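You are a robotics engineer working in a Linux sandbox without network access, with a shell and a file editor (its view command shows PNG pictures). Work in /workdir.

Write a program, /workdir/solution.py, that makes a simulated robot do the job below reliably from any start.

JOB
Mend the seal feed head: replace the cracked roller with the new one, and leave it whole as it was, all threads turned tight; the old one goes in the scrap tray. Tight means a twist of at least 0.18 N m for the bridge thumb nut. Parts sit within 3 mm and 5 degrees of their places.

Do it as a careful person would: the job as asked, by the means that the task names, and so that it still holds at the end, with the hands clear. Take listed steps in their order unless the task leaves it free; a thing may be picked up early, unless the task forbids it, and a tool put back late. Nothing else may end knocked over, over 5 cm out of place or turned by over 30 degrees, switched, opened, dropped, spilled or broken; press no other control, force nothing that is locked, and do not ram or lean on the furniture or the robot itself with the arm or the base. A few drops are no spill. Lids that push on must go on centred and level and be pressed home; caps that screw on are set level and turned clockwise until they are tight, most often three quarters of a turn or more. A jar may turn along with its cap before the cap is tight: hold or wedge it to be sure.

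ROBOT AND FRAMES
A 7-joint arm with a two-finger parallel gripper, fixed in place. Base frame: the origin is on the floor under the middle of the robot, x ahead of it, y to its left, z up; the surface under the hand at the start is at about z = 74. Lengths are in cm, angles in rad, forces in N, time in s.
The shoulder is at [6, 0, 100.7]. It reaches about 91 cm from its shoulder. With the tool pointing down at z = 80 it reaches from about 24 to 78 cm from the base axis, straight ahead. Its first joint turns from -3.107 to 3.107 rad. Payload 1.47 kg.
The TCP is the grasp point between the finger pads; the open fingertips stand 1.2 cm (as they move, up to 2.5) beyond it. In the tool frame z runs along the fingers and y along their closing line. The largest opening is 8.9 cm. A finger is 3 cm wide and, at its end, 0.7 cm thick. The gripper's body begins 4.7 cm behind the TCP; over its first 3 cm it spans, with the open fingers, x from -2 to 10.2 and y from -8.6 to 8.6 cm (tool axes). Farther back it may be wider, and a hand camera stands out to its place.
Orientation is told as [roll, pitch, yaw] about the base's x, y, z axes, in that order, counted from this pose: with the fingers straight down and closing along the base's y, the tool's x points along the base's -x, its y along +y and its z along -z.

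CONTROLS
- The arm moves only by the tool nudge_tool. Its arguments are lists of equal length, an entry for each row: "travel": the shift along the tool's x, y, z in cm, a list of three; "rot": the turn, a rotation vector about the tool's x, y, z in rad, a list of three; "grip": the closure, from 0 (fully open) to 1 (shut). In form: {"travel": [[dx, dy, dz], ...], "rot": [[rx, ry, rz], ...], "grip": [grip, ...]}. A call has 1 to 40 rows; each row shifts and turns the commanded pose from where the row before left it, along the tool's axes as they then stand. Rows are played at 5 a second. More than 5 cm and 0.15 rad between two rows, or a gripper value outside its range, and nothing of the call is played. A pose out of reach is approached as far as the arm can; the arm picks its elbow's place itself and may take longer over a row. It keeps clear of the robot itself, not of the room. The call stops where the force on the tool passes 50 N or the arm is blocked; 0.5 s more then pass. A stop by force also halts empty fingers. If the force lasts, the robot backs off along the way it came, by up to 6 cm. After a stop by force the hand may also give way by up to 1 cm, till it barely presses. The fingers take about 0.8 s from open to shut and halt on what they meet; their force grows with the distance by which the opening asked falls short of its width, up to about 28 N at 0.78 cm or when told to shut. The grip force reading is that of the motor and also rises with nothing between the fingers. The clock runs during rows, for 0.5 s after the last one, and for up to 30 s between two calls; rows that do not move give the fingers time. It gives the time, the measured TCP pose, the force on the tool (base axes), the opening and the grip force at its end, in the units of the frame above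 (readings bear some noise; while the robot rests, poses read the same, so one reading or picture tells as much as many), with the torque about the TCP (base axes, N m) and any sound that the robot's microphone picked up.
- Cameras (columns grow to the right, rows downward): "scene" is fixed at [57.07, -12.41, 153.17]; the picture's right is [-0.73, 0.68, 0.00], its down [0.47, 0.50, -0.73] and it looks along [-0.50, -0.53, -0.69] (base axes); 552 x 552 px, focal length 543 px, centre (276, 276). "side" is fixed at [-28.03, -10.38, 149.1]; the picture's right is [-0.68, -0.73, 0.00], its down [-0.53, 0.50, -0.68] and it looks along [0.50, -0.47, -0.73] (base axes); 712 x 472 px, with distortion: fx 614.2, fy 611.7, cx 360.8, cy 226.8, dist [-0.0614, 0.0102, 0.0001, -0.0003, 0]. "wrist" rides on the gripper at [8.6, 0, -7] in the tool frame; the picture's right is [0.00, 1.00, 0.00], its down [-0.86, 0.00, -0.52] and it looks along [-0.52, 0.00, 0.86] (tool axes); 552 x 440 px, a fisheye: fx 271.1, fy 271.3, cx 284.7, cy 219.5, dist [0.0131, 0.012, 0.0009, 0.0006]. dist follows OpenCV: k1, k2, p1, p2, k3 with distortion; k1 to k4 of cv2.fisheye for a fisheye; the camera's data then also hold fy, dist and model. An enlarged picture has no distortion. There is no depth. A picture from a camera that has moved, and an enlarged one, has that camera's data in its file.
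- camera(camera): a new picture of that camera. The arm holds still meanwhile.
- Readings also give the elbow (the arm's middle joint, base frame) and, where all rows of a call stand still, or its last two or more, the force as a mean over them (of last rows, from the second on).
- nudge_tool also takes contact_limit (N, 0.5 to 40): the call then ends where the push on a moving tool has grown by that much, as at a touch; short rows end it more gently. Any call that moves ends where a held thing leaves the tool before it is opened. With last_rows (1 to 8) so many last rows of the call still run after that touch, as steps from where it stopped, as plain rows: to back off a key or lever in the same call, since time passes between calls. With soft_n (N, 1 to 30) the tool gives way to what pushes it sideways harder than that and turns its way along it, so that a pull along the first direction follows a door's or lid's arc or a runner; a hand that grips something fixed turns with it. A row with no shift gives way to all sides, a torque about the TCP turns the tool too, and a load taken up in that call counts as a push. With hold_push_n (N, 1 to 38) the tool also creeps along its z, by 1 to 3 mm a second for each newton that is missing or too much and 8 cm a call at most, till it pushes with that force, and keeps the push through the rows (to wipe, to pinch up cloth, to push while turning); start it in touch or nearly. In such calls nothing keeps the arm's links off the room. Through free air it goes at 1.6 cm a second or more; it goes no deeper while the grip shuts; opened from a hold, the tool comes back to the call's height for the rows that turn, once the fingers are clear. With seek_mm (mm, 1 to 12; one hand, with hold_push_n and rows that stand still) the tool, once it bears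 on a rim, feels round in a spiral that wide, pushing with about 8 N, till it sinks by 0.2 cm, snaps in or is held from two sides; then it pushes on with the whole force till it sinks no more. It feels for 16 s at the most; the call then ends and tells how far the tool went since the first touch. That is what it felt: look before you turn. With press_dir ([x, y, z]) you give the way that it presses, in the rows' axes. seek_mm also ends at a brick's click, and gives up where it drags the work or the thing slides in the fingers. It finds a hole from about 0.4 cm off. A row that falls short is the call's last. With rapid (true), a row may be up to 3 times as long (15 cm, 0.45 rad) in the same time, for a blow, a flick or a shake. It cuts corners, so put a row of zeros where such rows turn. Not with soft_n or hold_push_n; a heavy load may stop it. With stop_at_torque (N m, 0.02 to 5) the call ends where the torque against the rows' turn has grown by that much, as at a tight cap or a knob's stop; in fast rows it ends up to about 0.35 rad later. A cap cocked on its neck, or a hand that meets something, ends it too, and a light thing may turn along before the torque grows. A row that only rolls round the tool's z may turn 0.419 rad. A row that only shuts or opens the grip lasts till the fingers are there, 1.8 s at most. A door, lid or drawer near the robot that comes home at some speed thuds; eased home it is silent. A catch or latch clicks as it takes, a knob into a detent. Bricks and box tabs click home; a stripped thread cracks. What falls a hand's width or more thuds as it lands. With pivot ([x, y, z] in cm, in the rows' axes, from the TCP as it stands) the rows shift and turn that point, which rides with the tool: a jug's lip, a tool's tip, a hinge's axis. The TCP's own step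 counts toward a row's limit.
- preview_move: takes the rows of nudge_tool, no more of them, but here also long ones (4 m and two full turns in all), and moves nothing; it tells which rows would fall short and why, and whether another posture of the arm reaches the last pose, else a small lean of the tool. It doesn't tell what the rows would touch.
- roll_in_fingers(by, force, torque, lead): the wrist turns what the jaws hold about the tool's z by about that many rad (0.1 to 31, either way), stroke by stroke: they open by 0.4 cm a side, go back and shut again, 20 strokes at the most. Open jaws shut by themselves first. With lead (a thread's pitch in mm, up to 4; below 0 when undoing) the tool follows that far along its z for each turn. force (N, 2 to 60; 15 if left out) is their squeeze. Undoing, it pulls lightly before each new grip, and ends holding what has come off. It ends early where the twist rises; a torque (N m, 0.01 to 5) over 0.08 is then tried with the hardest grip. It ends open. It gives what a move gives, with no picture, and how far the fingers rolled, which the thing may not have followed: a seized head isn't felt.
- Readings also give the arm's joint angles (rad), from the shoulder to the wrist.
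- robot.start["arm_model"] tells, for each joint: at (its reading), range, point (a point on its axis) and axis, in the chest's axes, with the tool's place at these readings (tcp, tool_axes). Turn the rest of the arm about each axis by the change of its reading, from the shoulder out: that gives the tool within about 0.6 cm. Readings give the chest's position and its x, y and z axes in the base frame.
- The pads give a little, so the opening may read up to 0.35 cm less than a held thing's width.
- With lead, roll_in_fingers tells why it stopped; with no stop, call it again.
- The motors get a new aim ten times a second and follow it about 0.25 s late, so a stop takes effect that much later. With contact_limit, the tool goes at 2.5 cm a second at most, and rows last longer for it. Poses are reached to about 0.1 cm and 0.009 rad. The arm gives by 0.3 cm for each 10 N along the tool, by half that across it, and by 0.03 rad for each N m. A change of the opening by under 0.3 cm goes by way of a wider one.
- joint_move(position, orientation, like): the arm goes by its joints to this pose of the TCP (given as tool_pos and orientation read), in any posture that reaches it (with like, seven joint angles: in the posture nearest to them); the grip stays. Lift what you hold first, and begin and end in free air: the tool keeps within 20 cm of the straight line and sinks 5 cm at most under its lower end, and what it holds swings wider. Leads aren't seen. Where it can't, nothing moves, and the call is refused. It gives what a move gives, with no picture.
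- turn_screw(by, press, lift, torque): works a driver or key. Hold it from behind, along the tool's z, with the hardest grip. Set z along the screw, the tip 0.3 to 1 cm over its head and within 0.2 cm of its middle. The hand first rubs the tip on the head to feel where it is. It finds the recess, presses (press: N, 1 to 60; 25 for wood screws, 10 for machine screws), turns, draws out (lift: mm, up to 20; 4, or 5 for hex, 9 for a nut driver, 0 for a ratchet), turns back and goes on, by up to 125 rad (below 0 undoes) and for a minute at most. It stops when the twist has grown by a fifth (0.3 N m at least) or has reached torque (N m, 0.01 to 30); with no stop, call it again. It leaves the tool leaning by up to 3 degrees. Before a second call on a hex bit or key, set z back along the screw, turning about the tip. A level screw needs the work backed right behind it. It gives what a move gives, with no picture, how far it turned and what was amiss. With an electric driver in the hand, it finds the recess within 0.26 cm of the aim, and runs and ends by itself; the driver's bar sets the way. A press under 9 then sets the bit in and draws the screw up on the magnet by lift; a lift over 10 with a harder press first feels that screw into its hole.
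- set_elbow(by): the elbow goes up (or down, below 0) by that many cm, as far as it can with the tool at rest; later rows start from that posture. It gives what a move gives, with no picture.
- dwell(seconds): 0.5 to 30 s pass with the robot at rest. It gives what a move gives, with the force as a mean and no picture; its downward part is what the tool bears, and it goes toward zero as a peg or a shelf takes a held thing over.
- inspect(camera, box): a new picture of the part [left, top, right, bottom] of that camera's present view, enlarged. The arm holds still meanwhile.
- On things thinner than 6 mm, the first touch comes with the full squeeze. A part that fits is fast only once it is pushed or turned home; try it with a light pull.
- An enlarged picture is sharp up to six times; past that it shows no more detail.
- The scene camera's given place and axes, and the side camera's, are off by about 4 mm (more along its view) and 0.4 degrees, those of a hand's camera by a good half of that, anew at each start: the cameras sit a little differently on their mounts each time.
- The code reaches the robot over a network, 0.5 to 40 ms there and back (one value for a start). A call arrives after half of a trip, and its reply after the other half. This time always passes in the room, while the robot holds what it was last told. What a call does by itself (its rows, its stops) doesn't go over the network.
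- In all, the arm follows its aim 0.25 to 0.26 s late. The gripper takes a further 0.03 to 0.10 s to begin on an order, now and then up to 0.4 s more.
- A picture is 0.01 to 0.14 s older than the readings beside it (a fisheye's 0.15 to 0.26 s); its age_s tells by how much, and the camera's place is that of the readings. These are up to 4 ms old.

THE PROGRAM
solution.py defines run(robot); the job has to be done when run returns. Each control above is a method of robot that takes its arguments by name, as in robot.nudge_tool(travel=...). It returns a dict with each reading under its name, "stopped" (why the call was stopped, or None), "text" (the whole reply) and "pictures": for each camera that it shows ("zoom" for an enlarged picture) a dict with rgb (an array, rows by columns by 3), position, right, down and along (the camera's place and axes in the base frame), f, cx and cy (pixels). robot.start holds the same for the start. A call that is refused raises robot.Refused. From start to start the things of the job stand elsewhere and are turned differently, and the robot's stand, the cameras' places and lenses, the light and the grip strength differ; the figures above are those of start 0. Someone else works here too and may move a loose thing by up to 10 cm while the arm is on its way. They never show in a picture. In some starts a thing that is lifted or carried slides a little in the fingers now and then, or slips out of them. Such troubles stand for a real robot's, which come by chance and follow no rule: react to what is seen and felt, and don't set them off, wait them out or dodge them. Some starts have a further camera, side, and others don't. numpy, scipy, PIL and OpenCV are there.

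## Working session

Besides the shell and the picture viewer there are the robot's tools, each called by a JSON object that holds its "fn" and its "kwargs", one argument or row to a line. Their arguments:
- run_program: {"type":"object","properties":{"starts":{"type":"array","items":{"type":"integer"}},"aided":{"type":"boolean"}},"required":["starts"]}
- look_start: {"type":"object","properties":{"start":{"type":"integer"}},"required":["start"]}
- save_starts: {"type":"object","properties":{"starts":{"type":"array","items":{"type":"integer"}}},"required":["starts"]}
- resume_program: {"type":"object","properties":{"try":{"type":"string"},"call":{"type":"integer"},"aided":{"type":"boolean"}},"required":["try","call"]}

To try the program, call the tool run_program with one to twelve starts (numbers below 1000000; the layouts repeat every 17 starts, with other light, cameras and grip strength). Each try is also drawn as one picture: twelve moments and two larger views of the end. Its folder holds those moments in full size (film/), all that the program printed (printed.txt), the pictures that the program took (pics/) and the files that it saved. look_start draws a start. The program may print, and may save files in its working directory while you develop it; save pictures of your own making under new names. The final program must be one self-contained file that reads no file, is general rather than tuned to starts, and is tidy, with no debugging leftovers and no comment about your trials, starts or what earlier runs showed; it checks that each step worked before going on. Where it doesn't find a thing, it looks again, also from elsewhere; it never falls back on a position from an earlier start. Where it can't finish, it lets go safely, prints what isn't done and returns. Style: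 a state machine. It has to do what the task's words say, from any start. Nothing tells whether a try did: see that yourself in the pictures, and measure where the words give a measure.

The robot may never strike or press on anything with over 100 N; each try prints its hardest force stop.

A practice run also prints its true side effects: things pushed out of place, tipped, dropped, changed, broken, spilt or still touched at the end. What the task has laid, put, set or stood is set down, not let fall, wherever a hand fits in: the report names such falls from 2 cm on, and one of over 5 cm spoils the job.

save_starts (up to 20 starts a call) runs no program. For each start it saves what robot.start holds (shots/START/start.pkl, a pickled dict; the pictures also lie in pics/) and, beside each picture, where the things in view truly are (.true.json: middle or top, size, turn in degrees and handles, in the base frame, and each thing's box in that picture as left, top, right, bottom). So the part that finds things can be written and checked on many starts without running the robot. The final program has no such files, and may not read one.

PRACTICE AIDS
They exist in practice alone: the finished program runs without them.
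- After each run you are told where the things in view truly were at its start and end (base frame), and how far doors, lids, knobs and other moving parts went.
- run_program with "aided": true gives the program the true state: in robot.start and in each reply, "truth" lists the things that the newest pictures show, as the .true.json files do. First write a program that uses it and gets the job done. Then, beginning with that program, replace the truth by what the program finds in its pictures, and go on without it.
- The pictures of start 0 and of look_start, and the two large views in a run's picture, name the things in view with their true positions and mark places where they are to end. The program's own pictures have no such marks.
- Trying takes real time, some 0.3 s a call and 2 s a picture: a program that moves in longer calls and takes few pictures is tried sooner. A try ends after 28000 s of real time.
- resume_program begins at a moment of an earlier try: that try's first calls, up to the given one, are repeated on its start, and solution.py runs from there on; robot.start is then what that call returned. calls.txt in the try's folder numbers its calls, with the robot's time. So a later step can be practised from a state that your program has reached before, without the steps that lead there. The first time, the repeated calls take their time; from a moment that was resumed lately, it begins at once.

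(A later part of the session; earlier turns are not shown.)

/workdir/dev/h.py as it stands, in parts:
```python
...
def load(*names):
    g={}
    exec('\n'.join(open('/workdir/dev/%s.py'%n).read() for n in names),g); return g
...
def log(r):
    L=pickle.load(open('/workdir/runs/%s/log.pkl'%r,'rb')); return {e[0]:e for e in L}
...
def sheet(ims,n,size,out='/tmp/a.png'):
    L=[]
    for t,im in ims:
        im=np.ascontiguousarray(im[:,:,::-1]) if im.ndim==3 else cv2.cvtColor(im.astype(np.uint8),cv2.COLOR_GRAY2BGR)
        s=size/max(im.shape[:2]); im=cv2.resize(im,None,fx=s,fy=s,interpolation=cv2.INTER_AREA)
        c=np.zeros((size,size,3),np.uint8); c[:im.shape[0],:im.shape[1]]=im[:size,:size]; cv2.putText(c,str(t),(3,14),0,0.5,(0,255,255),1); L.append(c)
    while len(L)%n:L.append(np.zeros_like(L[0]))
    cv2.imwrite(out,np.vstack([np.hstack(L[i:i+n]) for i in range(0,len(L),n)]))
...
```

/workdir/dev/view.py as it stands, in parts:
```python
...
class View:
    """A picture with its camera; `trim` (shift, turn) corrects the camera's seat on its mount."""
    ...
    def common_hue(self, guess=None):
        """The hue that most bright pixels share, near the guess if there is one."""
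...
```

```bash
cd /workdir/dev; cat arm.py h.py; cat motion.py aided2.py
```

```text
# ---------------------------------------------------------------- the arm and its cameras

class Arm:
    """Moves the tool by rows, and keeps track of the commanded pose that rows start from."""

    WRIST_BACK, WRIST_ASIDE = 24.7, 7.6

    def __init__(self, robot):
        self.robot = robot
        self.read(robot.start, 1.0)
        self.grip = closure(self.opening)
        joints = np.array(robot.start["arm_model"]["point"])
        self.shoulder = np.array(robot.start["chest position"]) + joints[1]
        self.upper, self.fore = np.linalg.norm(joints[3] - joints[1]), np.linalg.norm(joints[5] - joints[3])

    def read(self, reply, trust):
        """Takes in a reply; `trust` is how far the measured pose corrects the commanded one."""
        self.reply, self.opening, self.joints = reply, reply["opening"], reply["joint angles"]
        self.pose = Pose(reply["tool_pos"], tool_axes(reply["orientation"]))
        self.at_rest = False
        if trust >= 1 or reply["stopped"] or np.linalg.norm(self.pose.place - self.aim.place) > 0.5:
            self.aim = self.pose
        else:
            lag = Rotation.from_matrix(self.aim.axes.T @ self.pose.axes).as_rotvec()
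            share = 1.0 if np.linalg.norm(lag) > 0.04 else trust / 2
            self.aim = Pose(self.aim.place + trust * (self.pose.place - self.aim.place),
                            self.aim.axes @ turn(share * lag))
        return reply

    def bearing(self, point):
        return math.atan2(point[1] - self.shoulder[1], point[0] - self.shoulder[0])

    def wrist_angle(self, pose):
        """The last joint's angle at this pose, roughly."""
        return wrap(self.bearing(pose.place) - pose.yaw)

    def with_wrist(self, place, angle):
        """The upright pose at a place that has the last joint at this angle."""
        return Pose(place, upright(self.bearing(place) + math.pi - angle))

    def wrist(self, pose):
        along = pose.axes[:, 2]
        back = pose.place - self.WRIST_BACK * along
        inward = self.shoulder - back
        return back + self.WRIST_ASIDE * unit(inward - (inward @ along) * along)

    def slack(self, pose):
        """How much reach is left at this pose."""
        return self.upper + self.fore - np.linalg.norm(self.wrist(pose) - self.shoulder)

    def within_reach(self, pose):
        for _ in range(60):
            if self.slack(pose) < 0.8:
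                pose = Pose(pose.place - 0.5 * heading(self.bearing(pose.place)), pose.axes)
        return pose

    def forearm(self, pose):
        """Points along the wrist and forearm at this pose, elbow up."""
        wrist = self.wrist(pose)
        span = np.linalg.norm(wrist - self.shoulder)
        out = (wrist - self.shoulder) / span
        along = (self.upper ** 2 - self.fore ** 2 + span ** 2) / (2 * span)
        rise = math.sqrt(max(self.upper ** 2 - along ** 2, 0))
        elbow = self.shoulder + along * out + rise * unit(UP - out[2] * out)
        return np.vstack([pose.apply([0, 0, -self.WRIST_BACK]), np.linspace(wrist, elbow, 6)])

    def rows(self, steps, trust=0.5, **options):
        """Plays rows, each a shift and a turn along the tool's axes."""
        steps = np.array(steps, float)
        for step in steps:
            self.aim = self.aim @ Pose(step[:3], turn(step[3:]))
        return self.read(self.robot.nudge_tool(travel=steps[:, :3].tolist(), rot=steps[:, 3:].tolist(),
                                               grip=[self.grip] * len(steps), **options), trust)

    def steps_to(self, goal, step, twist=0.145):
        """Rows along the straight line to a pose, turning the way that the last joint allows."""
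        shift, first = goal.place - self.aim.place, tool_angles(self.aim.axes)
        change = tool_angles(goal.axes) - first
        change[2] = wrap(change[2])
        wrist = self.joints[6] + wrap(self.bearing(goal.place) - self.bearing(self.aim.place)) - change[2]
        if abs(wrist) > 3.6 and abs(change[2]) > 0.3:
            change[2] += math.copysign(2 * math.pi, wrist)
        count = max(1, math.ceil(np.linalg.norm(shift) / step), math.ceil(np.abs(change).sum() / twist))
        axes = [tool_axes(first + change * i / count) for i in range(count + 1)]
        return [np.r_[before.T @ shift / count, Rotation.from_matrix(before.T @ after).as_rotvec()]
                for before, after in zip(axes, axes[1:])]

    def line(self, goal, step=4.5, **options):
        steps = self.steps_to(goal, step) + [np.zeros(6)] * ("contact_limit" not in options)
        for i in range(0, len(steps), 40):
            if self.rows(steps[i:i + 40], 0.5 if i + 40 >= len(steps) else 0.0, **options)["stopped"]:
                break
        return self.reply

    def roll(self, angle, trust=0.0, **options):
        """Turns about the tool's own axis; above zero is clockwise seen from above."""
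        count = max(1, math.ceil(abs(angle) / 0.4))
        return self.rows([[0, 0, 0, 0, 0, angle / count]] * count + [np.zeros(6)] * (count > 1), trust, **options)

    def set_grip(self, grip):
        self.grip = grip
        return self.rows([np.zeros(6)], 0.0)

    def rest(self):
        if not self.at_rest:
            self.read(self.robot.dwell(seconds=0.5), 0.0)
            self.at_rest = True

    def can_reach(self, goal):
        """Asks the robot whether the straight line to a pose can be followed."""
        steps = np.array(self.steps_to(goal, 8, 0.4))
        reply = self.robot.preview_move(travel=steps[:, :3].tolist(), rot=steps[:, 3:].tolist(),
                                        grip=[self.grip] * len(steps))
        return "short" not in reply["text"]


class Eyes:
    """Takes pictures and keeps what is known of the cameras."""

    def __init__(self, robot, arm):
        self.robot, self.arm = robot, arm
        self.trim = np.zeros(6)
        self.hand_camera = robot.start["pictures"]["wrist"]
        self.first_pose = arm.pose
        self.room_cameras = [name for name in robot.start["pictures"] if name != "wrist"]
        self.table_hues = {}

    def view(self, camera, picture, wide=True):
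        view = View(picture, self.trim * (camera == "wrist"))
        if wide:
            self.table_hues[camera] = view.common_hue(self.table_hues.get(camera, self.table_hues.get("scene")))
        view.table_hue = self.table_hues[camera]
        view.screens = [(hand_shape(self.arm.opening), self.arm.pose)]
        view.hide(view.silhouette(*view.screens[0]), (TABLE, WHITE, BLACK, 0))
        return view

    def wide(self, camera="wrist"):
        self.arm.rest()
        return self.view(camera, self.robot.camera(camera=camera)["pictures"][camera])

    def room(self):
        return [self.wide(camera) for camera in self.room_cameras]

    def close_up(self, points, margin):
        """An enlarged picture from the hand camera that holds these points, with a margin in cm."""
        self.arm.rest()
        camera = View(self.hand_camera, self.trim)
        points = (self.first_pose @ self.arm.pose.inverse()).apply(points)
        pixels = camera.pixels(points)
        low, high = pixels.min(0), pixels.max(0)
        half = int(np.clip((high - low).max() / 2 + margin * camera.scale(points.mean(0)), 60, 190))
        x, y = (int(value) for value in np.clip((low + high) / 2, half, camera.size - half))
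        reply = self.robot.inspect(camera="wrist", box=[x - half, y - half, x + half, y + half])
        return self.view("wrist", reply["pictures"]["zoom"], wide=False)
import pickle,glob,sys,math,numpy as np,cv2,time
np.set_printoptions(precision=3,suppress=True,linewidth=200)
def load(*names):
    g={}
    exec('\n'.join(open('/workdir/dev/%s.py'%n).read() for n in names),g); return g
RUNS=['008_start%d'%s for s in (0,1,2,3,6,8,10,11,12,13,15,16)]+['007_start%d'%s for s in (5,7,12)]
def log(r):
    L=pickle.load(open('/workdir/runs/%s/log.pkl'%r,'rb')); return {e[0]:e for e in L}
def tr(e,name,near=None):
    c=[t for t in e[4] if name in t['name'] and 'centre' in t]
    if not c: return None
    return c[0] if near is None else min(c,key=lambda t:np.linalg.norm(np.array(t['centre'])-near))
def head(L):
    e=L['over']; o=np.array(tr(e,'axle bridge')['centre'],float); c=np.array(tr(e,'flange')['centre'])-o
    return o,math.atan2(c[1],c[0])
def sheet(ims,n,size,out='/tmp/a.png'):
    L=[]
    for t,im in ims:
        im=np.ascontiguousarray(im[:,:,::-1]) if im.ndim==3 else cv2.cvtColor(im.astype(np.uint8),cv2.COLOR_GRAY2BGR)
        s=size/max(im.shape[:2]); im=cv2.resize(im,None,fx=s,fy=s,interpolation=cv2.INTER_AREA)
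        c=np.zeros((size,size,3),np.uint8); c[:im.shape[0],:im.shape[1]]=im[:size,:size]; cv2.putText(c,str(t),(3,14),0,0.5,(0,255,255),1); L.append(c)
    while len(L)%n:L.append(np.zeros_like(L[0]))
    cv2.imwrite(out,np.vstack([np.hstack(L[i:i+n]) for i in range(0,len(L),n)]))
def dots(im,px,col=(0,255,0),r=1):
    for p in np.asarray(px).reshape(-1,2):
        if np.abs(p).max()<3000: cv2.circle(im,(int(round(p[0])),int(round(p[1]))),r,col,-1)
    return im
import math
from functools import cached_property

import cv2
import numpy as np
from scipy.optimize import least_squares
from scipy.spatial.transform import Rotation

UP = np.array([0.0, 0.0, 1.0])
TOOL_DOWN = np.diag([-1.0, 1.0, -1.0])
FULL_OPENING = 8.9


def wrap(angle):
    return (angle + math.pi) % (2 * math.pi) - math.pi


def heading(angle):
    return np.array([math.cos(angle), math.sin(angle), 0.0])


def at(point, z):
    return np.array([point[0], point[1], z], float)


def gap(a, b):
    return math.hypot(a[0] - b[0], a[1] - b[1])


def tool_axes(angles):
    return Rotation.from_euler("xyz", angles).as_matrix() @ TOOL_DOWN


def tool_angles(axes):
    return Rotation.from_matrix(axes @ TOOL_DOWN).as_euler("xyz")


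def upright(yaw):
    return tool_axes([0.0, 0.0, yaw])


def tip_reach(opening):
    return float(np.interp(opening, [0, 1.8, 2.7, 3.6, 4.4, 5.3, 6.2, 7.6, 8.9],
                           [2.45, 2.54, 2.52, 2.47, 2.40, 2.25, 2.07, 1.70, 1.25]))


def closure(opening):
    return float(np.clip(1 - opening / FULL_OPENING, 0, 1))


class Arm:
    def __init__(self, robot):
        self.robot = robot
        self.read(robot.start, 1.0)
        self.grip = closure(self.opening)
        joints = np.array(robot.start["arm_model"]["point"])
        self.shoulder = np.array(robot.start["chest position"]) + joints[1]
        self.span = np.linalg.norm(joints[3] - joints[1]) + np.linalg.norm(joints[5] - joints[3])

    def read(self, reply, trust):
        self.reply = reply
        self.pos = np.array(reply["tool_pos"], float)
        self.axes = tool_axes(reply["orientation"])
        self.opening = reply["opening"]
        self.joints = reply["joint angles"]
        if trust >= 1 or reply["stopped"] or np.linalg.norm(self.pos - self.aim) > 0.5:
            self.aim, self.aim_axes = self.pos.copy(), self.axes.copy()
        else:
            self.aim = self.aim + trust * (self.pos - self.aim)
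            lag = Rotation.from_matrix(self.aim_axes.T @ self.axes).as_rotvec()
            share = 1.0 if np.linalg.norm(lag) > 0.04 else trust / 2
            self.aim_axes = self.aim_axes @ Rotation.from_rotvec(share * lag).as_matrix()
        return reply

    def bearing(self, point):
        return math.atan2(point[1] - self.shoulder[1], point[0] - self.shoulder[0])

    def wrist_angle(self, point, axes):
        return wrap(self.bearing(point) + math.pi - tool_angles(axes)[2])

    def slack(self, point, axes):
        to_shoulder = self.shoulder - (point - 24.7 * axes[:, 2])
        along = to_shoulder @ axes[:, 2]
        across = math.sqrt(max(to_shoulder @ to_shoulder - along ** 2, 0.0))
        return self.span - math.hypot(along, across - 7.6)

    def rows(self, travel, rot, grips=None, trust=0.5, **options):
        grips = [self.grip] * len(travel) if grips is None else grips
        self.grip = grips[-1]
        for shift, turn in zip(travel, rot):
            self.aim = self.aim + self.aim_axes @ np.array(shift, float)
            self.aim_axes = self.aim_axes @ Rotation.from_rotvec(turn).as_matrix()
        reply = self.robot.nudge_tool(travel=[[float(v) for v in row] for row in travel],
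                                      rot=[[float(v) for v in row] for row in rot],
                                      grip=[float(g) for g in grips], **options)
        return self.read(reply, trust)

    def line(self, point, axes=None, step=4.5, rest=1, trust=0.5, **options):
        axes = self.aim_axes if axes is None else axes
        shift = np.array(point, float) - self.aim
        first = tool_angles(self.aim_axes)
        turn = tool_angles(axes) - first
        turn[2] = wrap(turn[2])
        wrist = self.joints[6] + wrap(self.bearing(point) - self.bearing(self.aim)) - turn[2]
        if abs(wrist) > 3.3 and abs(turn[2]) > 0.05:
            turn[2] += math.copysign(2 * math.pi, wrist)
        count = max(1, math.ceil(np.linalg.norm(shift) / step), math.ceil(np.abs(turn).sum() / 0.145))
        travel, rot, before = [], [], self.aim_axes
        for i in range(count):
            after = tool_axes(first + turn * (i + 1) / count)
            travel.append(before.T @ shift / count)
            rot.append(Rotation.from_matrix(before.T @ after).as_rotvec())
            before = after
        travel += [np.zeros(3)] * rest
        rot += [np.zeros(3)] * rest
        for i in range(0, len(travel), 40):
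            last = i + 40 >= len(travel)
            reply = self.rows(travel[i:i + 40], rot[i:i + 40], trust=trust if last else 0.0, **options)
            if reply["stopped"]:
                break
        return reply

    def settle(self, point, axes=None, within=0.07):
        axes = self.aim_axes if axes is None else axes
        for _ in range(4):
            self.line(point, axes)
            if gap(self.pos, point) < within and abs(self.pos[2] - point[2]) < 0.15:
                break

    def set_grip(self, grip):
        return self.rows([np.zeros(3)], [np.zeros(3)], [grip], trust=0.0)
def project(c,P):
    d=np.atleast_2d(P)-c['position']; x=d@c['right'];y=d@c['down'];z=d@c['along']
    a=x/z;b=y/z; fy=c.get('fy',c['f'])
    if c.get('model')=='fisheye':
        r=np.hypot(x,y)+1e-9; t=np.arctan2(r,z); k=c['dist']; td=t*(1+k[0]*t**2+k[1]*t**4+k[2]*t**6+k[3]*t**8); a=x/r*td;b=y/r*td
    return np.stack([c['cx']+c['f']*a,c['cy']+fy*b],-1)
KNOWN=['stopped', 'text', 'time_s', 'tool_pos', 'orientation', 'force', 'ft_torque', 'opening', 'grip_force', 'joint angles', 'elbow', "joints allow a turn about the tool's z of", 'chest position', 'chest axes', 'truth', 'pictures','mean force']
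def show(t,r): print(t,r['time_s'],r['tool_pos'],r['orientation'],r['force'],r['ft_torque'],r['opening'],r['grip_force'],(r['stopped'] or '')[:int(40 if 'changed by' in (r['stopped'] or '') else 200)],{k:v for k,v in r.items() if k not in KNOWN and 'stopped in' not in k} or '')
import pickle
def boxd(P,c,yaw,h,z0,z1):
    d=P-at(c,(z0+z1)/2); u=heading(yaw); v=heading(yaw+math.pi/2)
    q=np.abs(np.stack([d@u,d@v,d[:,2]],1))-[h[0],h[1],(z1-z0)/2]
def hand(w):
    t=tip_reach(w); P=[]
    for s in (-1,1):
        for x in (-1.5,0,1.5):
            for y,z in ((0,t),(0.9,t),(1.6,t-1.3),(1.8,t-3),(2.8,t-4.5),(4.2,-4.7)): P.append([x,s*(w/2+y),z])
    for x in (-2.2,2.2,5,8,10.2):
        for y in (-2,2): P.append([x,y,-4.7]); P.append([x,y,-9])
    return np.array(P)
class Done(Exception): pass
def run(robot):
    try: run2(robot)
    except Done: pass
def run2(robot):
    a=Arm(robot); W={}; log=[]
    def upd(tr):
        nuts=[]
        for t in tr:
            if 'centre' in t:
                if 'nut' in t['name']: nuts.append(t)
                else: W[t['name']]=t
            elif t['name']=='scrap': W['scrap tray']=dict(centre=t['top'],yaw=t['yaw'])
        W['nuts']=nuts
    upd(robot.start['truth'])
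    wc=robot.start['pictures']['wrist']
    mp=a.axes.T@(wc['position']-a.pos); mR={k:a.axes.T@wc[k] for k in ('right','down','along')}
    def snap(tag,P=None,half=90):
        if P is None: r=robot.camera(camera='wrist'); pic=r['pictures']['wrist']
        else:
            c=dict(wc); c['position']=a.pos+a.axes@mp; c.update({k:a.axes@v for k,v in mR.items()})
            u=project(c,P)[0]; x=int(np.clip(u[0],half,552-half)); y=int(np.clip(u[1],half,440-half))
            r=robot.inspect(camera='wrist',box=[x-half,y-half,x+half,y+half]); pic=r['pictures']['zoom']
        upd(r['truth']); log.append((tag,pic,a.pos,a.axes,r['truth'],a.opening)); pickle.dump(log,open('log.pkl','wb'))
    def scene(tag):
        r=robot.camera(camera='scene'); upd(r['truth']); log.append((tag,r['pictures']['scene'],a.pos,a.axes,r['truth'],a.opening))
    def thing(n,near):
        if n=='nut': return min(W['nuts'],key=lambda t:np.linalg.norm(t['centre']-near))
        return W[n]
    o=np.array(W['axle bridge']['centre']); hy=math.radians(W['axle bridge']['yaw']); u=np.array(W['cracked roller']['centre'])-o; u=heading(math.atan2(u[1],u[0]))
    hy=math.atan2(u[1],u[0])
    yaw=min((hy,hy+math.pi),key=lambda y:abs(a.wrist_angle(o,upright(y)))); R=upright(yaw)
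    n=heading(hy+math.pi/2)
    H=88.5
    def go(p,R=None):
        r=a.line(p,R)
        if r['stopped'] or np.linalg.norm(a.pos-p)>0.5: show('OFF',r); print(p)
    def clear(P,skip=()):
        d=[boxd(P,o,hy,(10.3,4.4),60,77.5).min(),boxd(P,o,hy,(9.2,2.9),60,84).min()]
        t=W['scrap tray']
        if 'tray' not in skip: d.append(boxd(P,t['centre'],math.radians(t['yaw']),(7,5.5),60,77).min())
        if 'new' not in skip: d.append(boxd(P,W['new roller']['centre'],0,(2.5,2.5),60,76.4).min())
        for k,(c,h) in parked.items():
            if k not in skip: d.append(boxd(P,c,hy,h,60,75.6).min())
        # leaflet side
        d.append((14+0.5*(P[:,2]-74)+(P-o)@n).min())
        return min(d)
    parked={}
    def spot(name,h):
        best=None
        for s in np.arange(-20,21,2.):
            for t in np.arange(-14,26,2.):
                c=at(o+s*u+t*n,76.7)
                if a.slack(at(c,H),R)<1.5: continue
                P=np.vstack([c+hand(5)@R.T]+[at(c+i*h[0]*u+j*h[1]*n,74) for i in (-1,-.5,0,.5,1) for j in (-1,1)])
                d=clear(P); sc=min(d,3.5)*10-gap(c,o)
                if best is None or sc>best[0]: best=(sc,c)
        parked[name]=(best[1],h); return best[1]
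    def held(name,tag):
        if a.opening<1:
            print('DROPPED',name,tag,a.pos); c0=a.pos.copy(); a.grip=0; go(at(a.pos,92)); snap('drop'); scene('drop_scene'); print(W['nuts'] if name=='nut' else W[name])
            for t in (W['nuts'] if name=='nut' else [W[name]]):
                c=np.array(t['centre'])
                if a.slack(at(c,90),R)>0.5: go(at(c,90)); snap('drop_near',c,90)
            raise Done
        snap(tag,a.pos+a.axes@[0,0,2.0],95); t=thing(name,a.pos); off=np.array(t['centre'])-a.pos
        print(' held',tag,np.round(a.axes.T@off,2),t['tilt'],a.opening); return off
    def put(c,zt,w):
        go(at(c,H)); a.line(at(c,zt+1.0)); show('touch',a.line(at(c,zt-0.8),step=0.2,rest=0,contact_limit=3))
        a.set_grip(closure(w)); go(at(c,H))
    def roll(by,row=0.4):
        k=max(1,math.ceil(abs(by)/row)); return [np.zeros(3)]*k,[[0,0,by/k]]*k
    def stroke(by,**opt):
        t,r=roll(-by); a.rows(t,r,[closure(3.9)]*len(t),trust=0.0)
    a.grip=0
    go(at(a.pos,max(a.pos[2],110)))
    b=a.bearing(o); q=at(a.shoulder+50*heading(b),109)
    like=[b,0.3,0,1.4,0,1.4,a.wrist_angle(o,R)]
    show('jm',a.read(robot.joint_move(position=list(map(float,q)),orientation=list(map(float,tool_angles(R))),like=like),1)); print(a.joints)
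    snap('high')
    mid=at(o,97)
    while a.slack(mid,R)<1: mid=mid-heading(a.bearing(o))
    q=at(mid,105)
    while a.slack(q,R)<1: q=q-heading(a.bearing(o))
    go(q,R); snap('over'); scene('scene1'); go(mid,R); snap('over2'); snap('over2z',at(o,82),130)
    b=a.bearing(o)
    for k,(q7,z) in enumerate(((-2.2,90),(-0.75,88),(0.75,90),(2.2,88))):
        Rk=upright(b+math.pi-q7); go(at(o,z),Rk); snap('cal%d'%k,at(o,82.3),100)
    print('joints',a.joints)
    def probe(sg,n=9):
        a.set_grip(1); T=[]
        for k in range(n):
            rep=a.rows([np.zeros(3)],[[0,0,sg*0.008]],trust=0); T.append((rep['orientation'][2],rep['ft_torque'][2],rep.get('heard','')))
        print('PROBE',sg,T); a.set_grip(closure(4.0))
    studs=[o+7.8*u,o-7.8*u]
    def wrist_to(q,grip=None):
        t,r=roll(q-a.joints[6]); return t,r
    for i,s in enumerate(studs):
        a.grip=closure(4.2); go(at(s,H),R); a.settle(at(s,85.1),R)
        tot=0
        if i==0: probe(-1)
        for k in range(12):
            t,r=roll(2.2-a.joints[6]); a.rows([np.zeros(3)]+t+[np.zeros(3)],[np.zeros(3)]+r+[np.zeros(3)],[closure(4.0)]*(len(t)+2),trust=0.3)
            e=a.pos.copy()
            a.line(at(s,85.1+min(tot/62.8,0.6)))
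            t,r=roll(-4.4); rep=a.rows([np.zeros(3)]+t+[np.zeros(3)],[np.zeros(3)]+r+[np.zeros(3)],[1]*(len(t)+2),trust=0); tot+=4.4
            show('  un %d'%k,rep)
            if k in (1,7): print('   J',a.joints,rep['elbow'])
            if k>=7:
                z=a.pos[2]; rep=a.line(a.aim+[0,0,0.45],step=0.1,rest=0,contact_limit=4); show('  pull',rep)
                if not rep['stopped'] and rep['force'][2]>-3: break
        print('joints',a.joints)
        go(at(s,H)); go(at(s,H),R); held('nut','nut_up%d'%i)
        c=spot('nut%d'%i,(1.3,1.3)); go(at(c,H)); held('nut','nut_over%d'%i); put(c,76.9,4.2)
    a.grip=closure(4.0); go(at(o,H),R); snap('studs',at(o,82.3),130); a.settle(at(o,84.0),R); show('grip',a.set_grip(1)); a.line(at(o,86.5),step=0.5); go(at(o,H)); held('axle bridge','bridge_up')
    c=spot('bridge',(9,1.2)); go(at(c,H)); held('axle bridge','bridge_over'); put(c,76.7,4.0)
    ax=o+2.5*u
    a.grip=closure(3.6); go(at(ax,H),R); snap('flange_on',at(ax,80),110); a.settle(at(ax,82.95),R); show('grip',a.set_grip(1)); a.line(at(ax,86),step=0.5); go(at(ax,H)); held('guide flange','flange_up')
    c=spot('flange',(2.8,2.8)); go(at(c,H)); held('guide flange','flange_over'); put(c,77.1,3.6)
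    a.grip=closure(6.6); go(at(ax,H),R); snap('old_on',at(ax,80),110); a.settle(at(ax,80.3),R); show('grip',a.set_grip(1)); a.line(at(ax,85.5),step=0.8); go(at(ax,H)); held('cracked roller','old_up')
    scene('scene2')
    t=W['scrap tray']; c=np.array(t['centre']); ty=math.radians(t['yaw'])
    Rt=min((upright(ty+math.pi/2),upright(ty-math.pi/2)),key=lambda X:abs(a.wrist_angle(c,X)))
    go(at(c,H),Rt); snap('tray'); held('cracked roller','old_over'); c=np.array(W['scrap tray']['centre']); put(c,77.2,6.4); snap('tray_after')
    scene('scene3')
    def pick(name,key,w,zt,near,yaws=None):
        for attempt in range(3):
            t=thing(name,near); c=np.array(t['centre'],float); best=None
            ys=np.arange(0,2*math.pi,0.2) if key!='bridge' else [math.radians(t['yaw']),math.radians(t['yaw'])+math.pi]
            for y in ys:
                for tilt in (0,0.15,0.3,0.45):
                    Rg=upright(y)@Rotation.from_rotvec([0,tilt,0]).as_matrix(); p=at(c,zt)
                    if a.slack(at(c,H if tilt==0 else 82),Rg)<0.8 or abs(a.wrist_angle(c,Rg))>2.7: continue
                    sc=min(clear(p+hand(w)@Rg.T,(key,)),2.0)-4*tilt-0.1*abs(wrap(y-yaw))
                    if best is None or sc>best[0]: best=(sc,Rg,tilt)
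            _,Rg,tilt=best; a.grip=closure(w)
            q=at(c,H)
            while a.slack(q,Rg)<0.8: q=q-heading(a.bearing(c))
            go(q,Rg); snap(key+'_wide'); go(at(c,82),Rg); snap(key+'_near',c,90)
            t=thing(name,c)
            if gap(t['centre'],c)<0.3: break
            print('MOVED',key,c,t); near=np.array(t['centre']); go(q,Rg)
        print('pick',key,t,best[0],tilt)
        a.settle(at(c,zt+2.6),Rg); show('down',a.line(at(c,zt+0.8*tilt),step=0.5,contact_limit=5)); show('grip',a.set_grip(1))
        if a.opening<1:
            print('MISSED',key); a.set_grip(closure(w)); go(q); snap('missed'); scene('missed_scene'); return pick(name,key,w,zt,near)
        go(at(c,82)); held(name,key+'_lifted'); go(q)
        parked.pop(key,None)
        return tilt
    def mount(name,key,c,zc,rise,w):
        go(at(c,H),R); off=held(name,key+'_above')
        a.settle(at(c,zc+rise+0.6)-off,R); off=held(name,key+'_close'); a.settle(at(c,zc+rise+0.4)-off,R)
        show('ins',a.line(at(c,zc-0.5)-off,step=0.2,contact_limit=4,rest=0))
        print('   depth',round(a.pos[2]+off[2]-zc,2))
        if a.pos[2]+off[2]>zc+0.3:
            show('seek',a.rows([np.zeros(3)]*5,[np.zeros(3)]*5,trust=1,hold_push_n=6,seek_mm=4))
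            show('ins',a.line(at(a.aim,zc-0.5-off[2]),step=0.2,contact_limit=4,rest=0))
        held(name,key+'_in'); print('   ->',thing(name,a.pos))
        if w: a.set_grip(closure(w)); go(at(c,H)); snap(key+'_done',at(c,zc),110)
        return a.pos[2]+off[2]-zc
    tilt=pick('new roller','new',7.0,76.7,None)
    if tilt:
        c=spot('new',(2.5,2.5)); put(c,77.0,6.6); snap('reparked'); pick('new roller','new',7.0,76.7,None)
    mount('new roller','new',ax,78.7,4.8,6.4)
    pick('guide flange','flange',3.8,77.0,None); mount('guide flange','flange',ax,80.5,2.4,3.6)
    pick('axle bridge','bridge',4.2,76.72,None); mount('axle bridge','bridge',o,81.8,2.3,4.0)
    for i,s in enumerate(studs):
        pick('nut','nut%d'%i,4.2,76.85,parked['nut%d'%i][0])
        if mount('nut','nut%d'%i,s,83.7,0.7,0)>0.3: print('NOT ON'); return
        t,r=roll(2.2-a.joints[6],0.3); show('first',a.rows(t,r,trust=1,hold_push_n=3,stop_at_torque=0.12)); z=a.pos[2]; tot=0
        show('pull',a.line(a.aim+[0,0,0.3],step=0.06,rest=0,contact_limit=3))
        z=85.65
        for k in range(10):
            t,r=roll(-2.2-a.joints[6]); a.rows([np.zeros(3)]+t+[np.zeros(3)],[np.zeros(3)]+r+[np.zeros(3)],[closure(4.0)]*(len(t)+2),trust=0.3)
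            a.line(at(s,max(85.1,z-tot/62.8))); a.set_grip(closure(2.1))
            t,r=roll(4.4); rep=a.rows(t+[np.zeros(3)],r+[np.zeros(3)],trust=0,stop_at_torque=0.12); tot+=4.4
            show('  on %d'%k,rep)
            if rep['stopped']: break
        t,r=roll(-1.5-a.joints[6]); a.rows([np.zeros(3)]+t+[np.zeros(3)],[np.zeros(3)]+r+[np.zeros(3)],[closure(4.0)]*(len(t)+2),trust=0.3)
        a.line(at(s,85.1))
        for k in range(3):
            rep=a.read(robot.roll_in_fingers(by=12,force=25,lead=1.0,torque=0.25),1); show('roll',rep)
            if rep['stopped']: break
        probe(-1 if i==0 else 1,9 if i==0 else 14)
        a.set_grip(closure(4.0)); go(at(s,H)); snap('nut_done',at(s,83),100); print(thing('nut',a.pos))
    go(at(o,92),R); snap('end'); scene('scene_end'); pickle.dump(log,open('log.pkl','wb'))
```

View /workdir/start0/pics/000_scene.png

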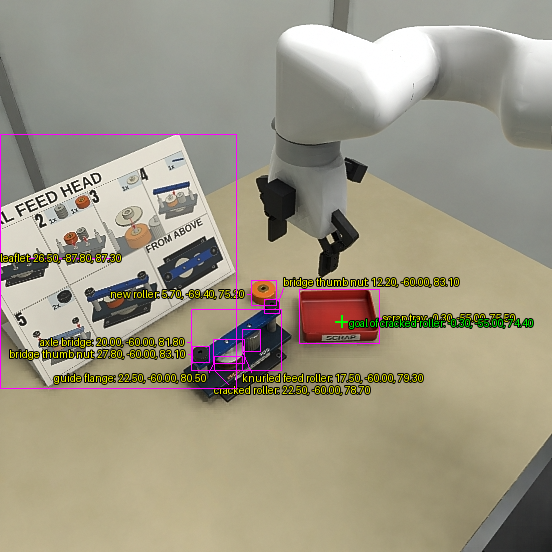

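```bash
cd /workdir; ls runs/008_start0 runs/008_start0/film | head -40; python3 - <<'E'
import sys; sys.path.insert(0,'dev')
from h import *
L=log('008_start0'); print(list(L))
for t in L['over'][4]: print(t)
import pickle
for s in range(17):
    st=pickle.load(open(f'shots/{s}/start.pkl','rb'))
    print(s,st['tool_pos'],list(st['pictures']),st['chest position'])
E
```

```text
runs/008_start0:
calls.txt
film
film.png
log.pkl
pics
printed.txt
solution.py

runs/008_start0/film:
00_0s.png
01_19s.png
02_45s.png
03_93s.png
04_120s.png
05_151s.png
06_192s.png
07_239s.png
08_297s.png
09_412s.png
10_512s.png
11_588s.png
['high', 'over', 'scene1', 'over2', 'over2z', 'cal0', 'cal1', 'cal2', 'cal3', 'nut_up0', 'nut_over0', 'nut_up1', 'nut_over1', 'studs', 'bridge_up', 'bridge_over', 'flange_on', 'flange_up', 'flange_over', 'old_on', 'old_up', 'scene2', 'tray', 'old_over', 'tray_after', 'scene3', 'new_wide', 'new_near', 'new_lifted', 'new_above', 'new_close', 'new_in', 'new_done', 'flange_wide', 'flange_near', 'flange_lifted', 'flange_above', 'flange_close', 'flange_in', 'flange_done', 'bridge_wide', 'bridge_near', 'bridge_lifted', 'bridge_above', 'bridge_close', 'bridge_in', 'bridge_done', 'nut0_wide', 'nut0_near', 'nut0_lifted', 'nut0_above', 'nut0_close', 'nut0_in', 'nut_done', 'nut1_wide', 'nut1_near', 'nut1_lifted', 'nut1_above', 'nut1_close', 'nut1_in', 'end', 'scene_end']
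{'name': 'new roller', 'centre': [5.7, -69.4, 75.2], 'size': [5.0, 5.0, 2.4], 'yaw': 152.0, 'tilt': 0, 'foot_top_z': [74.0, 76.4]}
{'name': 'knurled feed roller', 'centre': [17.5, -60.0, 79.3], 'size': [3.6, 3.4, 3.6], 'yaw': -180.0, 'tilt': 0, 'foot_top_z': [77.5, 81.1]}
{'name': 'guide flange', 'centre': [22.5, -60.0, 80.5], 'size': [5.6, 5.3, 1.2], 'yaw': 180.0, 'tilt': 0, 'foot_top_z': [79.9, 81.1]}
{'name': 'axle bridge', 'centre': [20.0, -60.0, 81.8], 'size': [18.0, 2.4, 1.0], 'yaw': -180.0, 'tilt': 0, 'foot_top_z': [81.3, 82.3]}
{'name': 'bridge thumb nut', 'centre': [27.8, -60.0, 83.1], 'size': [2.6, 2.5, 1.6], 'yaw': -180.0, 'tilt': 0, 'foot_top_z': [82.3, 83.9]}
{'name': 'bridge thumb nut', 'centre': [12.2, -60.0, 83.1], 'size': [2.6, 2.5, 1.6], 'yaw': -180.0, 'tilt': 0, 'foot_top_z': [82.3, 83.9]}
{'name': 'cracked roller', 'centre': [22.5, -60.0, 78.7], 'size': [5.0, 5.0, 2.4], 'yaw': 180.0, 'tilt': 0, 'foot_top_z': [77.5, 79.9]}
{'name': 'scrap', 'top': [-0.3, -55.0, 74.4], 'size': [13.4, 10.4], 'yaw': 139.0}
{'name': 'leaflet', 'centre': [26.5, -87.8, 87.3], 'size': [42.0, 19.3, 26.5], 'yaw': -180.0, 'tilt': 0, 'foot_top_z': [74.0, 100.5]}
{'name': 'scrap tray', 'centre': [-0.3, -55.0, 75.5], 'size': [14.0, 11.0, 3.0], 'yaw': 139.0, 'tilt': 0, 'foot_top_z': [74.0, 77.0]}
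0 [15.31, -50.59, 104.57] ['scene', 'wrist', 'side'] [-0.0, -0.01, 100.71]
1 [45.95, -27.21, 102.63] ['scene', 'wrist', 'side'] [-0.01, -0.01, 100.7]
2 [23.36, 27.14, 108.25] ['scene', 'wrist', 'side'] [-0.0, -0.01, 100.69]
3 [46.07, 4.38, 107.5] ['scene', 'wrist', 'side'] [0.01, 0.0, 100.7]
4 [45.03, -10.71, 105.13] ['scene', 'wrist', 'side'] [-0.02, -0.01, 100.7]
5 [45.57, -26.0, 103.85] ['scene', 'wrist', 'side'] [-0.01, -0.02, 100.72]
6 [-12.29, -37.23, 105.53] ['scene', 'wrist', 'side'] [-0.01, 0.0, 100.7]
7 [26.78, -25.09, 111.15] ['scene', 'wrist', 'side'] [-0.01, 0.01, 100.71]
8 [45.58, -8.02, 103.54] ['scene', 'wrist', 'side'] [0.0, -0.0, 100.7]
9 [40.75, -20.75, 111.26] ['scene', 'wrist', 'side'] [-0.01, 0.01, 100.7]
10 [34.24, 31.13, 111.48] ['scene', 'wrist', 'side'] [-0.0, 0.01, 100.71]
11 [45.23, -22.71, 111.54] ['scene', 'wrist', 'side'] [0.0, -0.02, 100.69]
12 [45.12, 8.04, 106.27] ['scene', 'wrist', 'side'] [-0.01, -0.01, 100.71]
13 [45.85, -16.84, 102.17] ['scene', 'wrist', 'side'] [0.01, 0.01, 100.67]
14 [44.34, -13.24, 101.86] ['scene', 'wrist', 'side'] [-0.0, 0.01, 100.69]
15 [47.87, -11.57, 112.31] ['scene', 'wrist', 'side'] [-0.02, -0.01, 100.7]
16 [44.05, 14.14, 103.69] ['scene', 'wrist', 'side'] [0.01, -0.01, 100.69]
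```

```bash
cd /workdir/dev; cat >> h.py <<'E'
PAL=np.array([[120,0,120],[190,170,120],[255,255,255],[0,0,0],[20,30,110],[0,110,255],[255,150,0],[110,60,20],[255,0,0]],np.uint8)
E
python3 - <<'E'
from h import *
g=load('head','shapes','view'); globals().update(g)
ims=[]
for r in ('008_start0','008_start13'):
    L=log(r); v=View(L['over'][1]); hue=v.common_hue(View(L['scene1'][1]).common_hue())
    for t in ('over2','bridge_wide','nut0_wide','studs'):
        if t not in L: continue
        v=View(L[t][1],table_hue=hue); ims+=[(t,L[t][1]['rgb']),('',PAL[v.labels])]
sheet(ims,4,380)
E
```

```text
(no output)
```

View /tmp/a.png

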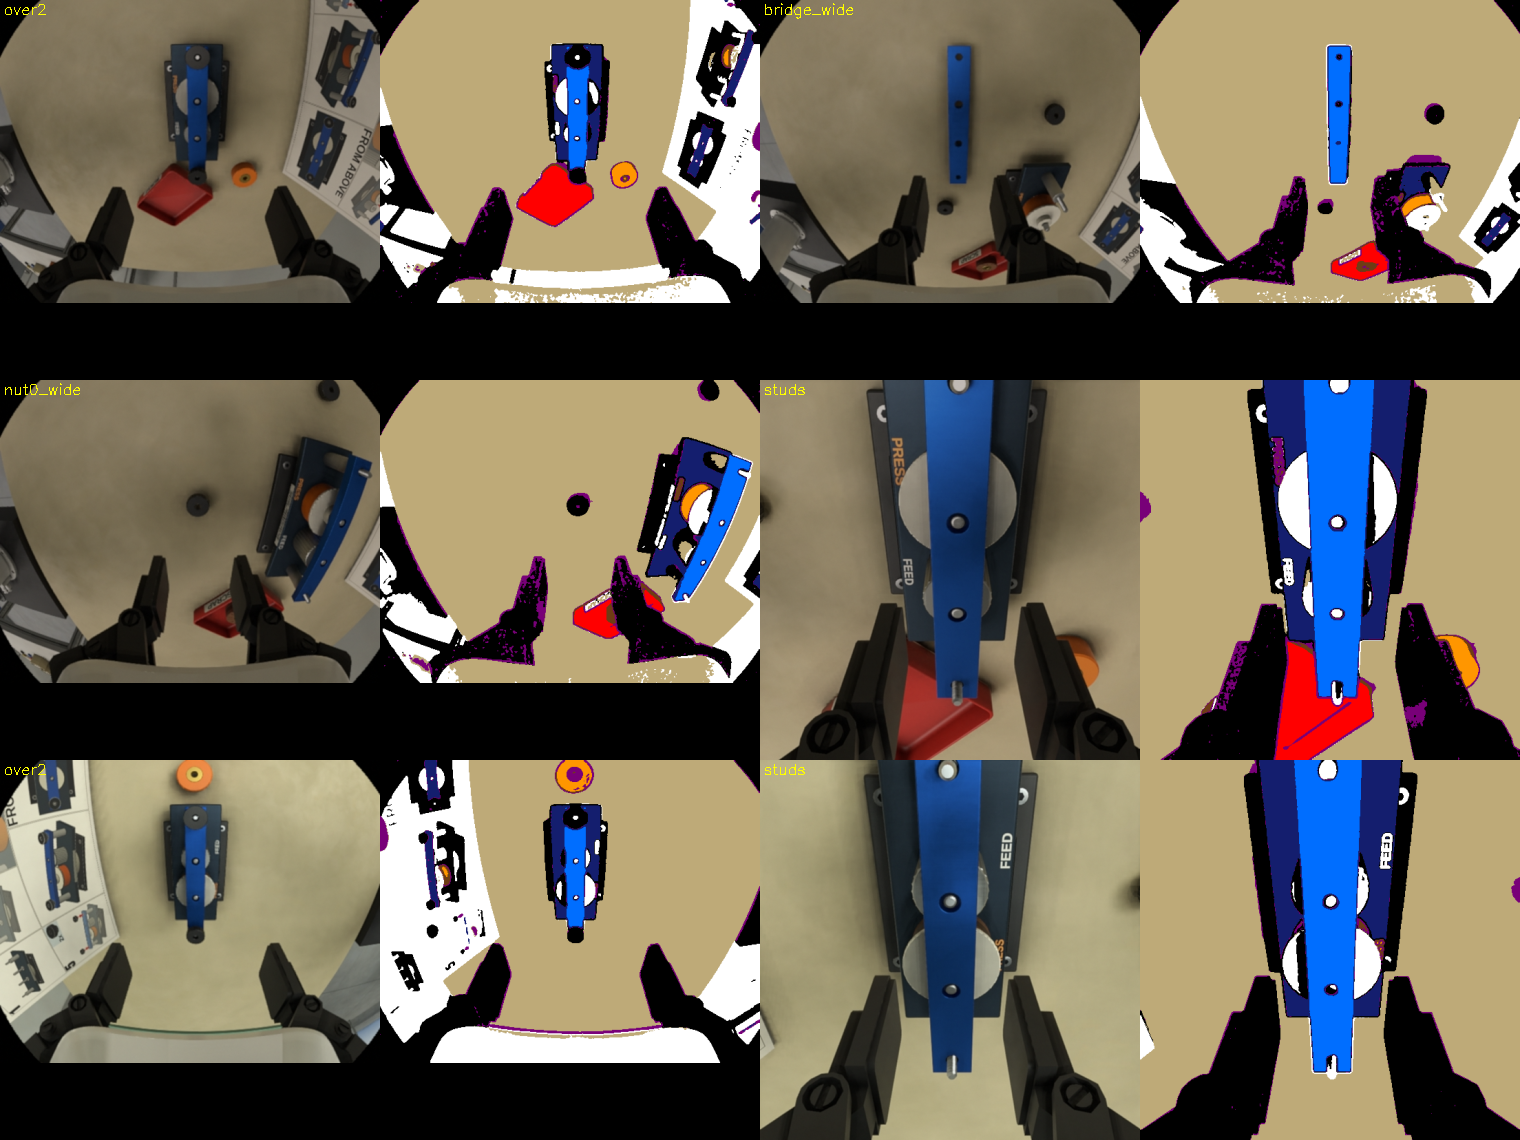

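```bash
cd /workdir; ls runs/008_start0/pics | head -12; ls runs/008_start0/pics | wc -l; du -sh runs; df -h /workdir | tail -1; grep -E "^(first|pull|ins|seek|touch|down|   depth)" runs/008_start0/printed.txt | cut -c1-170; grep -E "  (on|pull)" runs/008_start0/printed.txt | head -14 | cut -c1-170; sed -n 1,8p runs/008_start0/calls.txt | cut -c1-200
```

```text
000_scene.json
000_scene.png
000_side.json
000_side.png
000_wrist.json
000_wrist.png
004_wrist.json
004_wrist.png
006_wrist.json
006_wrist.png
007_scene.json
007_scene.png
132
1.1G	runs
/dev/vda        252G  2.5G   79G   4% /
touch 117.8 [19.94, -46.08, 76.81] [0.002, -0.002, 3.14] [0.7, 1.0, 0.8] [0.02, -0.02, 0.0] 2.59 28.0 stopped in row 7: the force on the tool  
touch 207.7 [35.97, -59.98, 76.81] [0.0, 0.001, 3.14] [0.3, 0.5, -0.3] [0.02, -0.02, -0.02] 2.55 28.3 stopped in row 8: the force on the tool  
touch 224.0 [34.05, -48.08, 76.7] [-0.002, 0.0, -3.14] [-0.7, 0.4, -0.8] [-0.02, -0.07, 0.01] 2.4 27.9 stopped in row 9: the force on the tool  
touch 241.2 [12.06, -45.96, 77.03] [0.005, -0.002, 3.136] [0.2, -0.3, 0.4] [0.03, -0.01, 0.01] 2.08 28.1 stopped in row 8: the force on the tool  
touch 259.4 [-0.33, -55.0, 77.39] [-0.004, 0.002, 0.862] [0.8, -1.3, 0.4] [0.01, 0.06, 0.03] 4.99 27.3 stopped in row 7: the force on the tool  
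down 269.9 [5.71, -69.35, 76.66] [-0.002, 0.005, -1.086] [0.7, -0.2, 0.3] [0.0, 0.03, -0.06] 7.0 0.1  
ins 289.0 [22.63, -60.05, 80.23] [0.002, 0.0, -3.14] [0.5, 0.1, 0.2] [0.03, 0.0, -0.04] 4.9 27.6 stopped in row 29: the force on the tool 
   depth 0.02
down 297.4 [12.13, -46.03, 77.02] [-0.003, 0.002, -3.088] [-0.5, 0.8, -0.6] [0.02, -0.02, 0.01] 3.76 0.0  
ins 309.7 [22.57, -59.97, 82.94] [0.0, -0.003, -3.14] [0.2, -0.1, 0.9] [0.0, -0.04, 0.02] 2.11 27.8 stopped in row 17: the force on the tool 
   depth -0.03
down 320.9 [34.09, -48.05, 76.59] [0.004, -0.002, -3.139] [-0.7, 0.7, -0.2] [-0.03, -0.03, -0.01] 4.25 0.1  
ins 331.9 [19.98, -59.98, 83.92] [0.0, 0.0, 3.136] [-0.3, 0.1, 0.8] [-0.03, 0.09, -0.01] 2.41 27.8 stopped in row 16: the force on the tool 
   depth 0.05
down 341.9 [20.03, -46.04, 76.93] [-0.004, 0.0, -3.077] [-0.1, 0.4, 0.1] [-0.01, 0.01, -0.01] 4.22 0.2  
ins 351.6 [27.81, -60.02, 85.85] [0.002, 0.004, 3.142] [-0.8, -1.5, 0.5] [0.0, -0.01, 0.01] 2.56 27.8 stopped in row 8: the force on the tool  
   depth 0.05
first 354.7 [27.77, -60.0, 85.77] [-0.002, -0.004, -0.293] [-0.9, -0.4, 2.4] [0.0, 0.02, -0.02] 2.56 27.1  
pull 356.3 [27.77, -60.0, 85.77] [-0.002, -0.004, -0.288] [-0.9, -0.9, 1.1] [0.0, -0.01, 0.01] 2.56 27.9 stopped in row 5: the force on the tool  
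down 466.1 [35.89, -59.98, 76.87] [-0.002, 0.001, -3.082] [0.5, 0.0, -0.3] [-0.03, 0.02, -0.02] 4.21 0.0  
ins 476.7 [12.19, -59.99, 85.74] [0.004, 0.0, 3.14] [0.0, 0.6, 0.2] [0.01, 0.0, 0.01] 2.57 27.7 stopped in row 7: the force on the tool  
   depth -0.0
first 479.9 [12.2, -59.99, 85.65] [0.002, 0.002, -0.569] [0.4, 1.0, 3.5] [0.07, 0.07, 0.05] 2.57 28.2  
pull 481.8 [12.2, -60.0, 85.65] [0.002, 0.0, -0.569] [-0.2, -0.3, 0.2] [0.0, -0.03, 0.05] 2.57 27.9 stopped in row 5: the force on the tool  
  pull 98.7 [27.78, -60.0, 85.62] [0.002, -0.002, -2.067] [1.1, 0.4, 0.5] [0.0, 0.0, -0.01] 2.6 27.7 stopped in row 4: the force on the tool  
  pull 108.1 [27.8, -59.97, 86.1] [0.003, 0.004, -2.049] [-0.4, 0.1, 0.4] [-0.05, 0.03, -0.01] 2.59 27.8  
  pull 188.4 [12.2, -59.99, 85.7] [-0.002, 0.0, -2.355] [-0.3, -0.5, -0.5] [-0.04, -0.01, -0.01] 2.51 27.8 stopped in row 5: the force on the tool  
  pull 198.0 [12.21, -59.99, 86.09] [-0.001, 0.002, -2.36] [0.3, 0.3, -0.8] [0.01, 0.01, 0.02] 2.55 28.1  
  on 0 365.4 [27.75, -59.96, 85.59] [-0.002, -0.002, -0.551] [-1.9, -3.7, 0.1] [-0.03, 0.03, 0.01] 2.57 13.3  
  on 1 374.8 [27.83, -60.02, 85.48] [0.002, -0.002, -0.573] [-0.2, -1.1, -2.1] [-0.05, -0.01, 0.02] 2.57 13.2  
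  on 2 384.4 [27.83, -59.99, 85.47] [-0.003, -0.002, -0.581] [-0.4, -2.1, -0.6] [0.02, 0.0, 0.02] 2.52 13.0  
  on 3 393.5 [27.8, -59.97, 85.4] [0.0, 0.0, -0.567] [-1.4, 2.1, 0.4] [0.01, 0.02, -0.01] 2.57 13.6  
  on 4 402.4 [27.79, -59.98, 85.32] [0.0, -0.003, -0.565] [-0.6, -0.6, -0.2] [0.04, 0.03, 0.0] 2.55 12.9  
  on 5 412.1 [27.78, -59.98, 85.22] [-0.004, -0.002, -0.585] [0.8, -1.3, -2.7] [-0.09, -0.01, 0.01] 2.55 13.0  
  on 6 422.8 [27.78, -60.01, 85.17] [0.002, -0.005, -0.577] [-0.2, -1.3, 0.4] [-0.01, -0.03, -0.03] 2.55 13.1  
  on 7 432.7 [27.71, -60.0, 85.07] [0.003, -0.003, -0.084] [-0.5, 1.0, -0.3] [-0.04, 0.0, -0.08] 2.48 11.8 stopped in row 11: the torque grew by the amount asked; the com
  on 0 490.6 [12.24, -60.02, 85.58] [0.002, 0.002, -0.866] [0.9, -2.0, -0.7] [-0.03, -0.15, 0.01] 2.58 12.9  
  on 1 499.7 [12.19, -59.99, 85.56] [0.0, 0.0, -0.89] [-1.2, 1.9, -0.5] [-0.01, 0.01, -0.02] 2.55 13.7  
1 1.2 s nudge_tool
2 5.3 s joint_move
3 5.4 s camera
4 6.7 s nudge_tool
5 6.8 s camera
6 6.8 s camera
7 8.0 s nudge_tool
8 8.0 s camera
```

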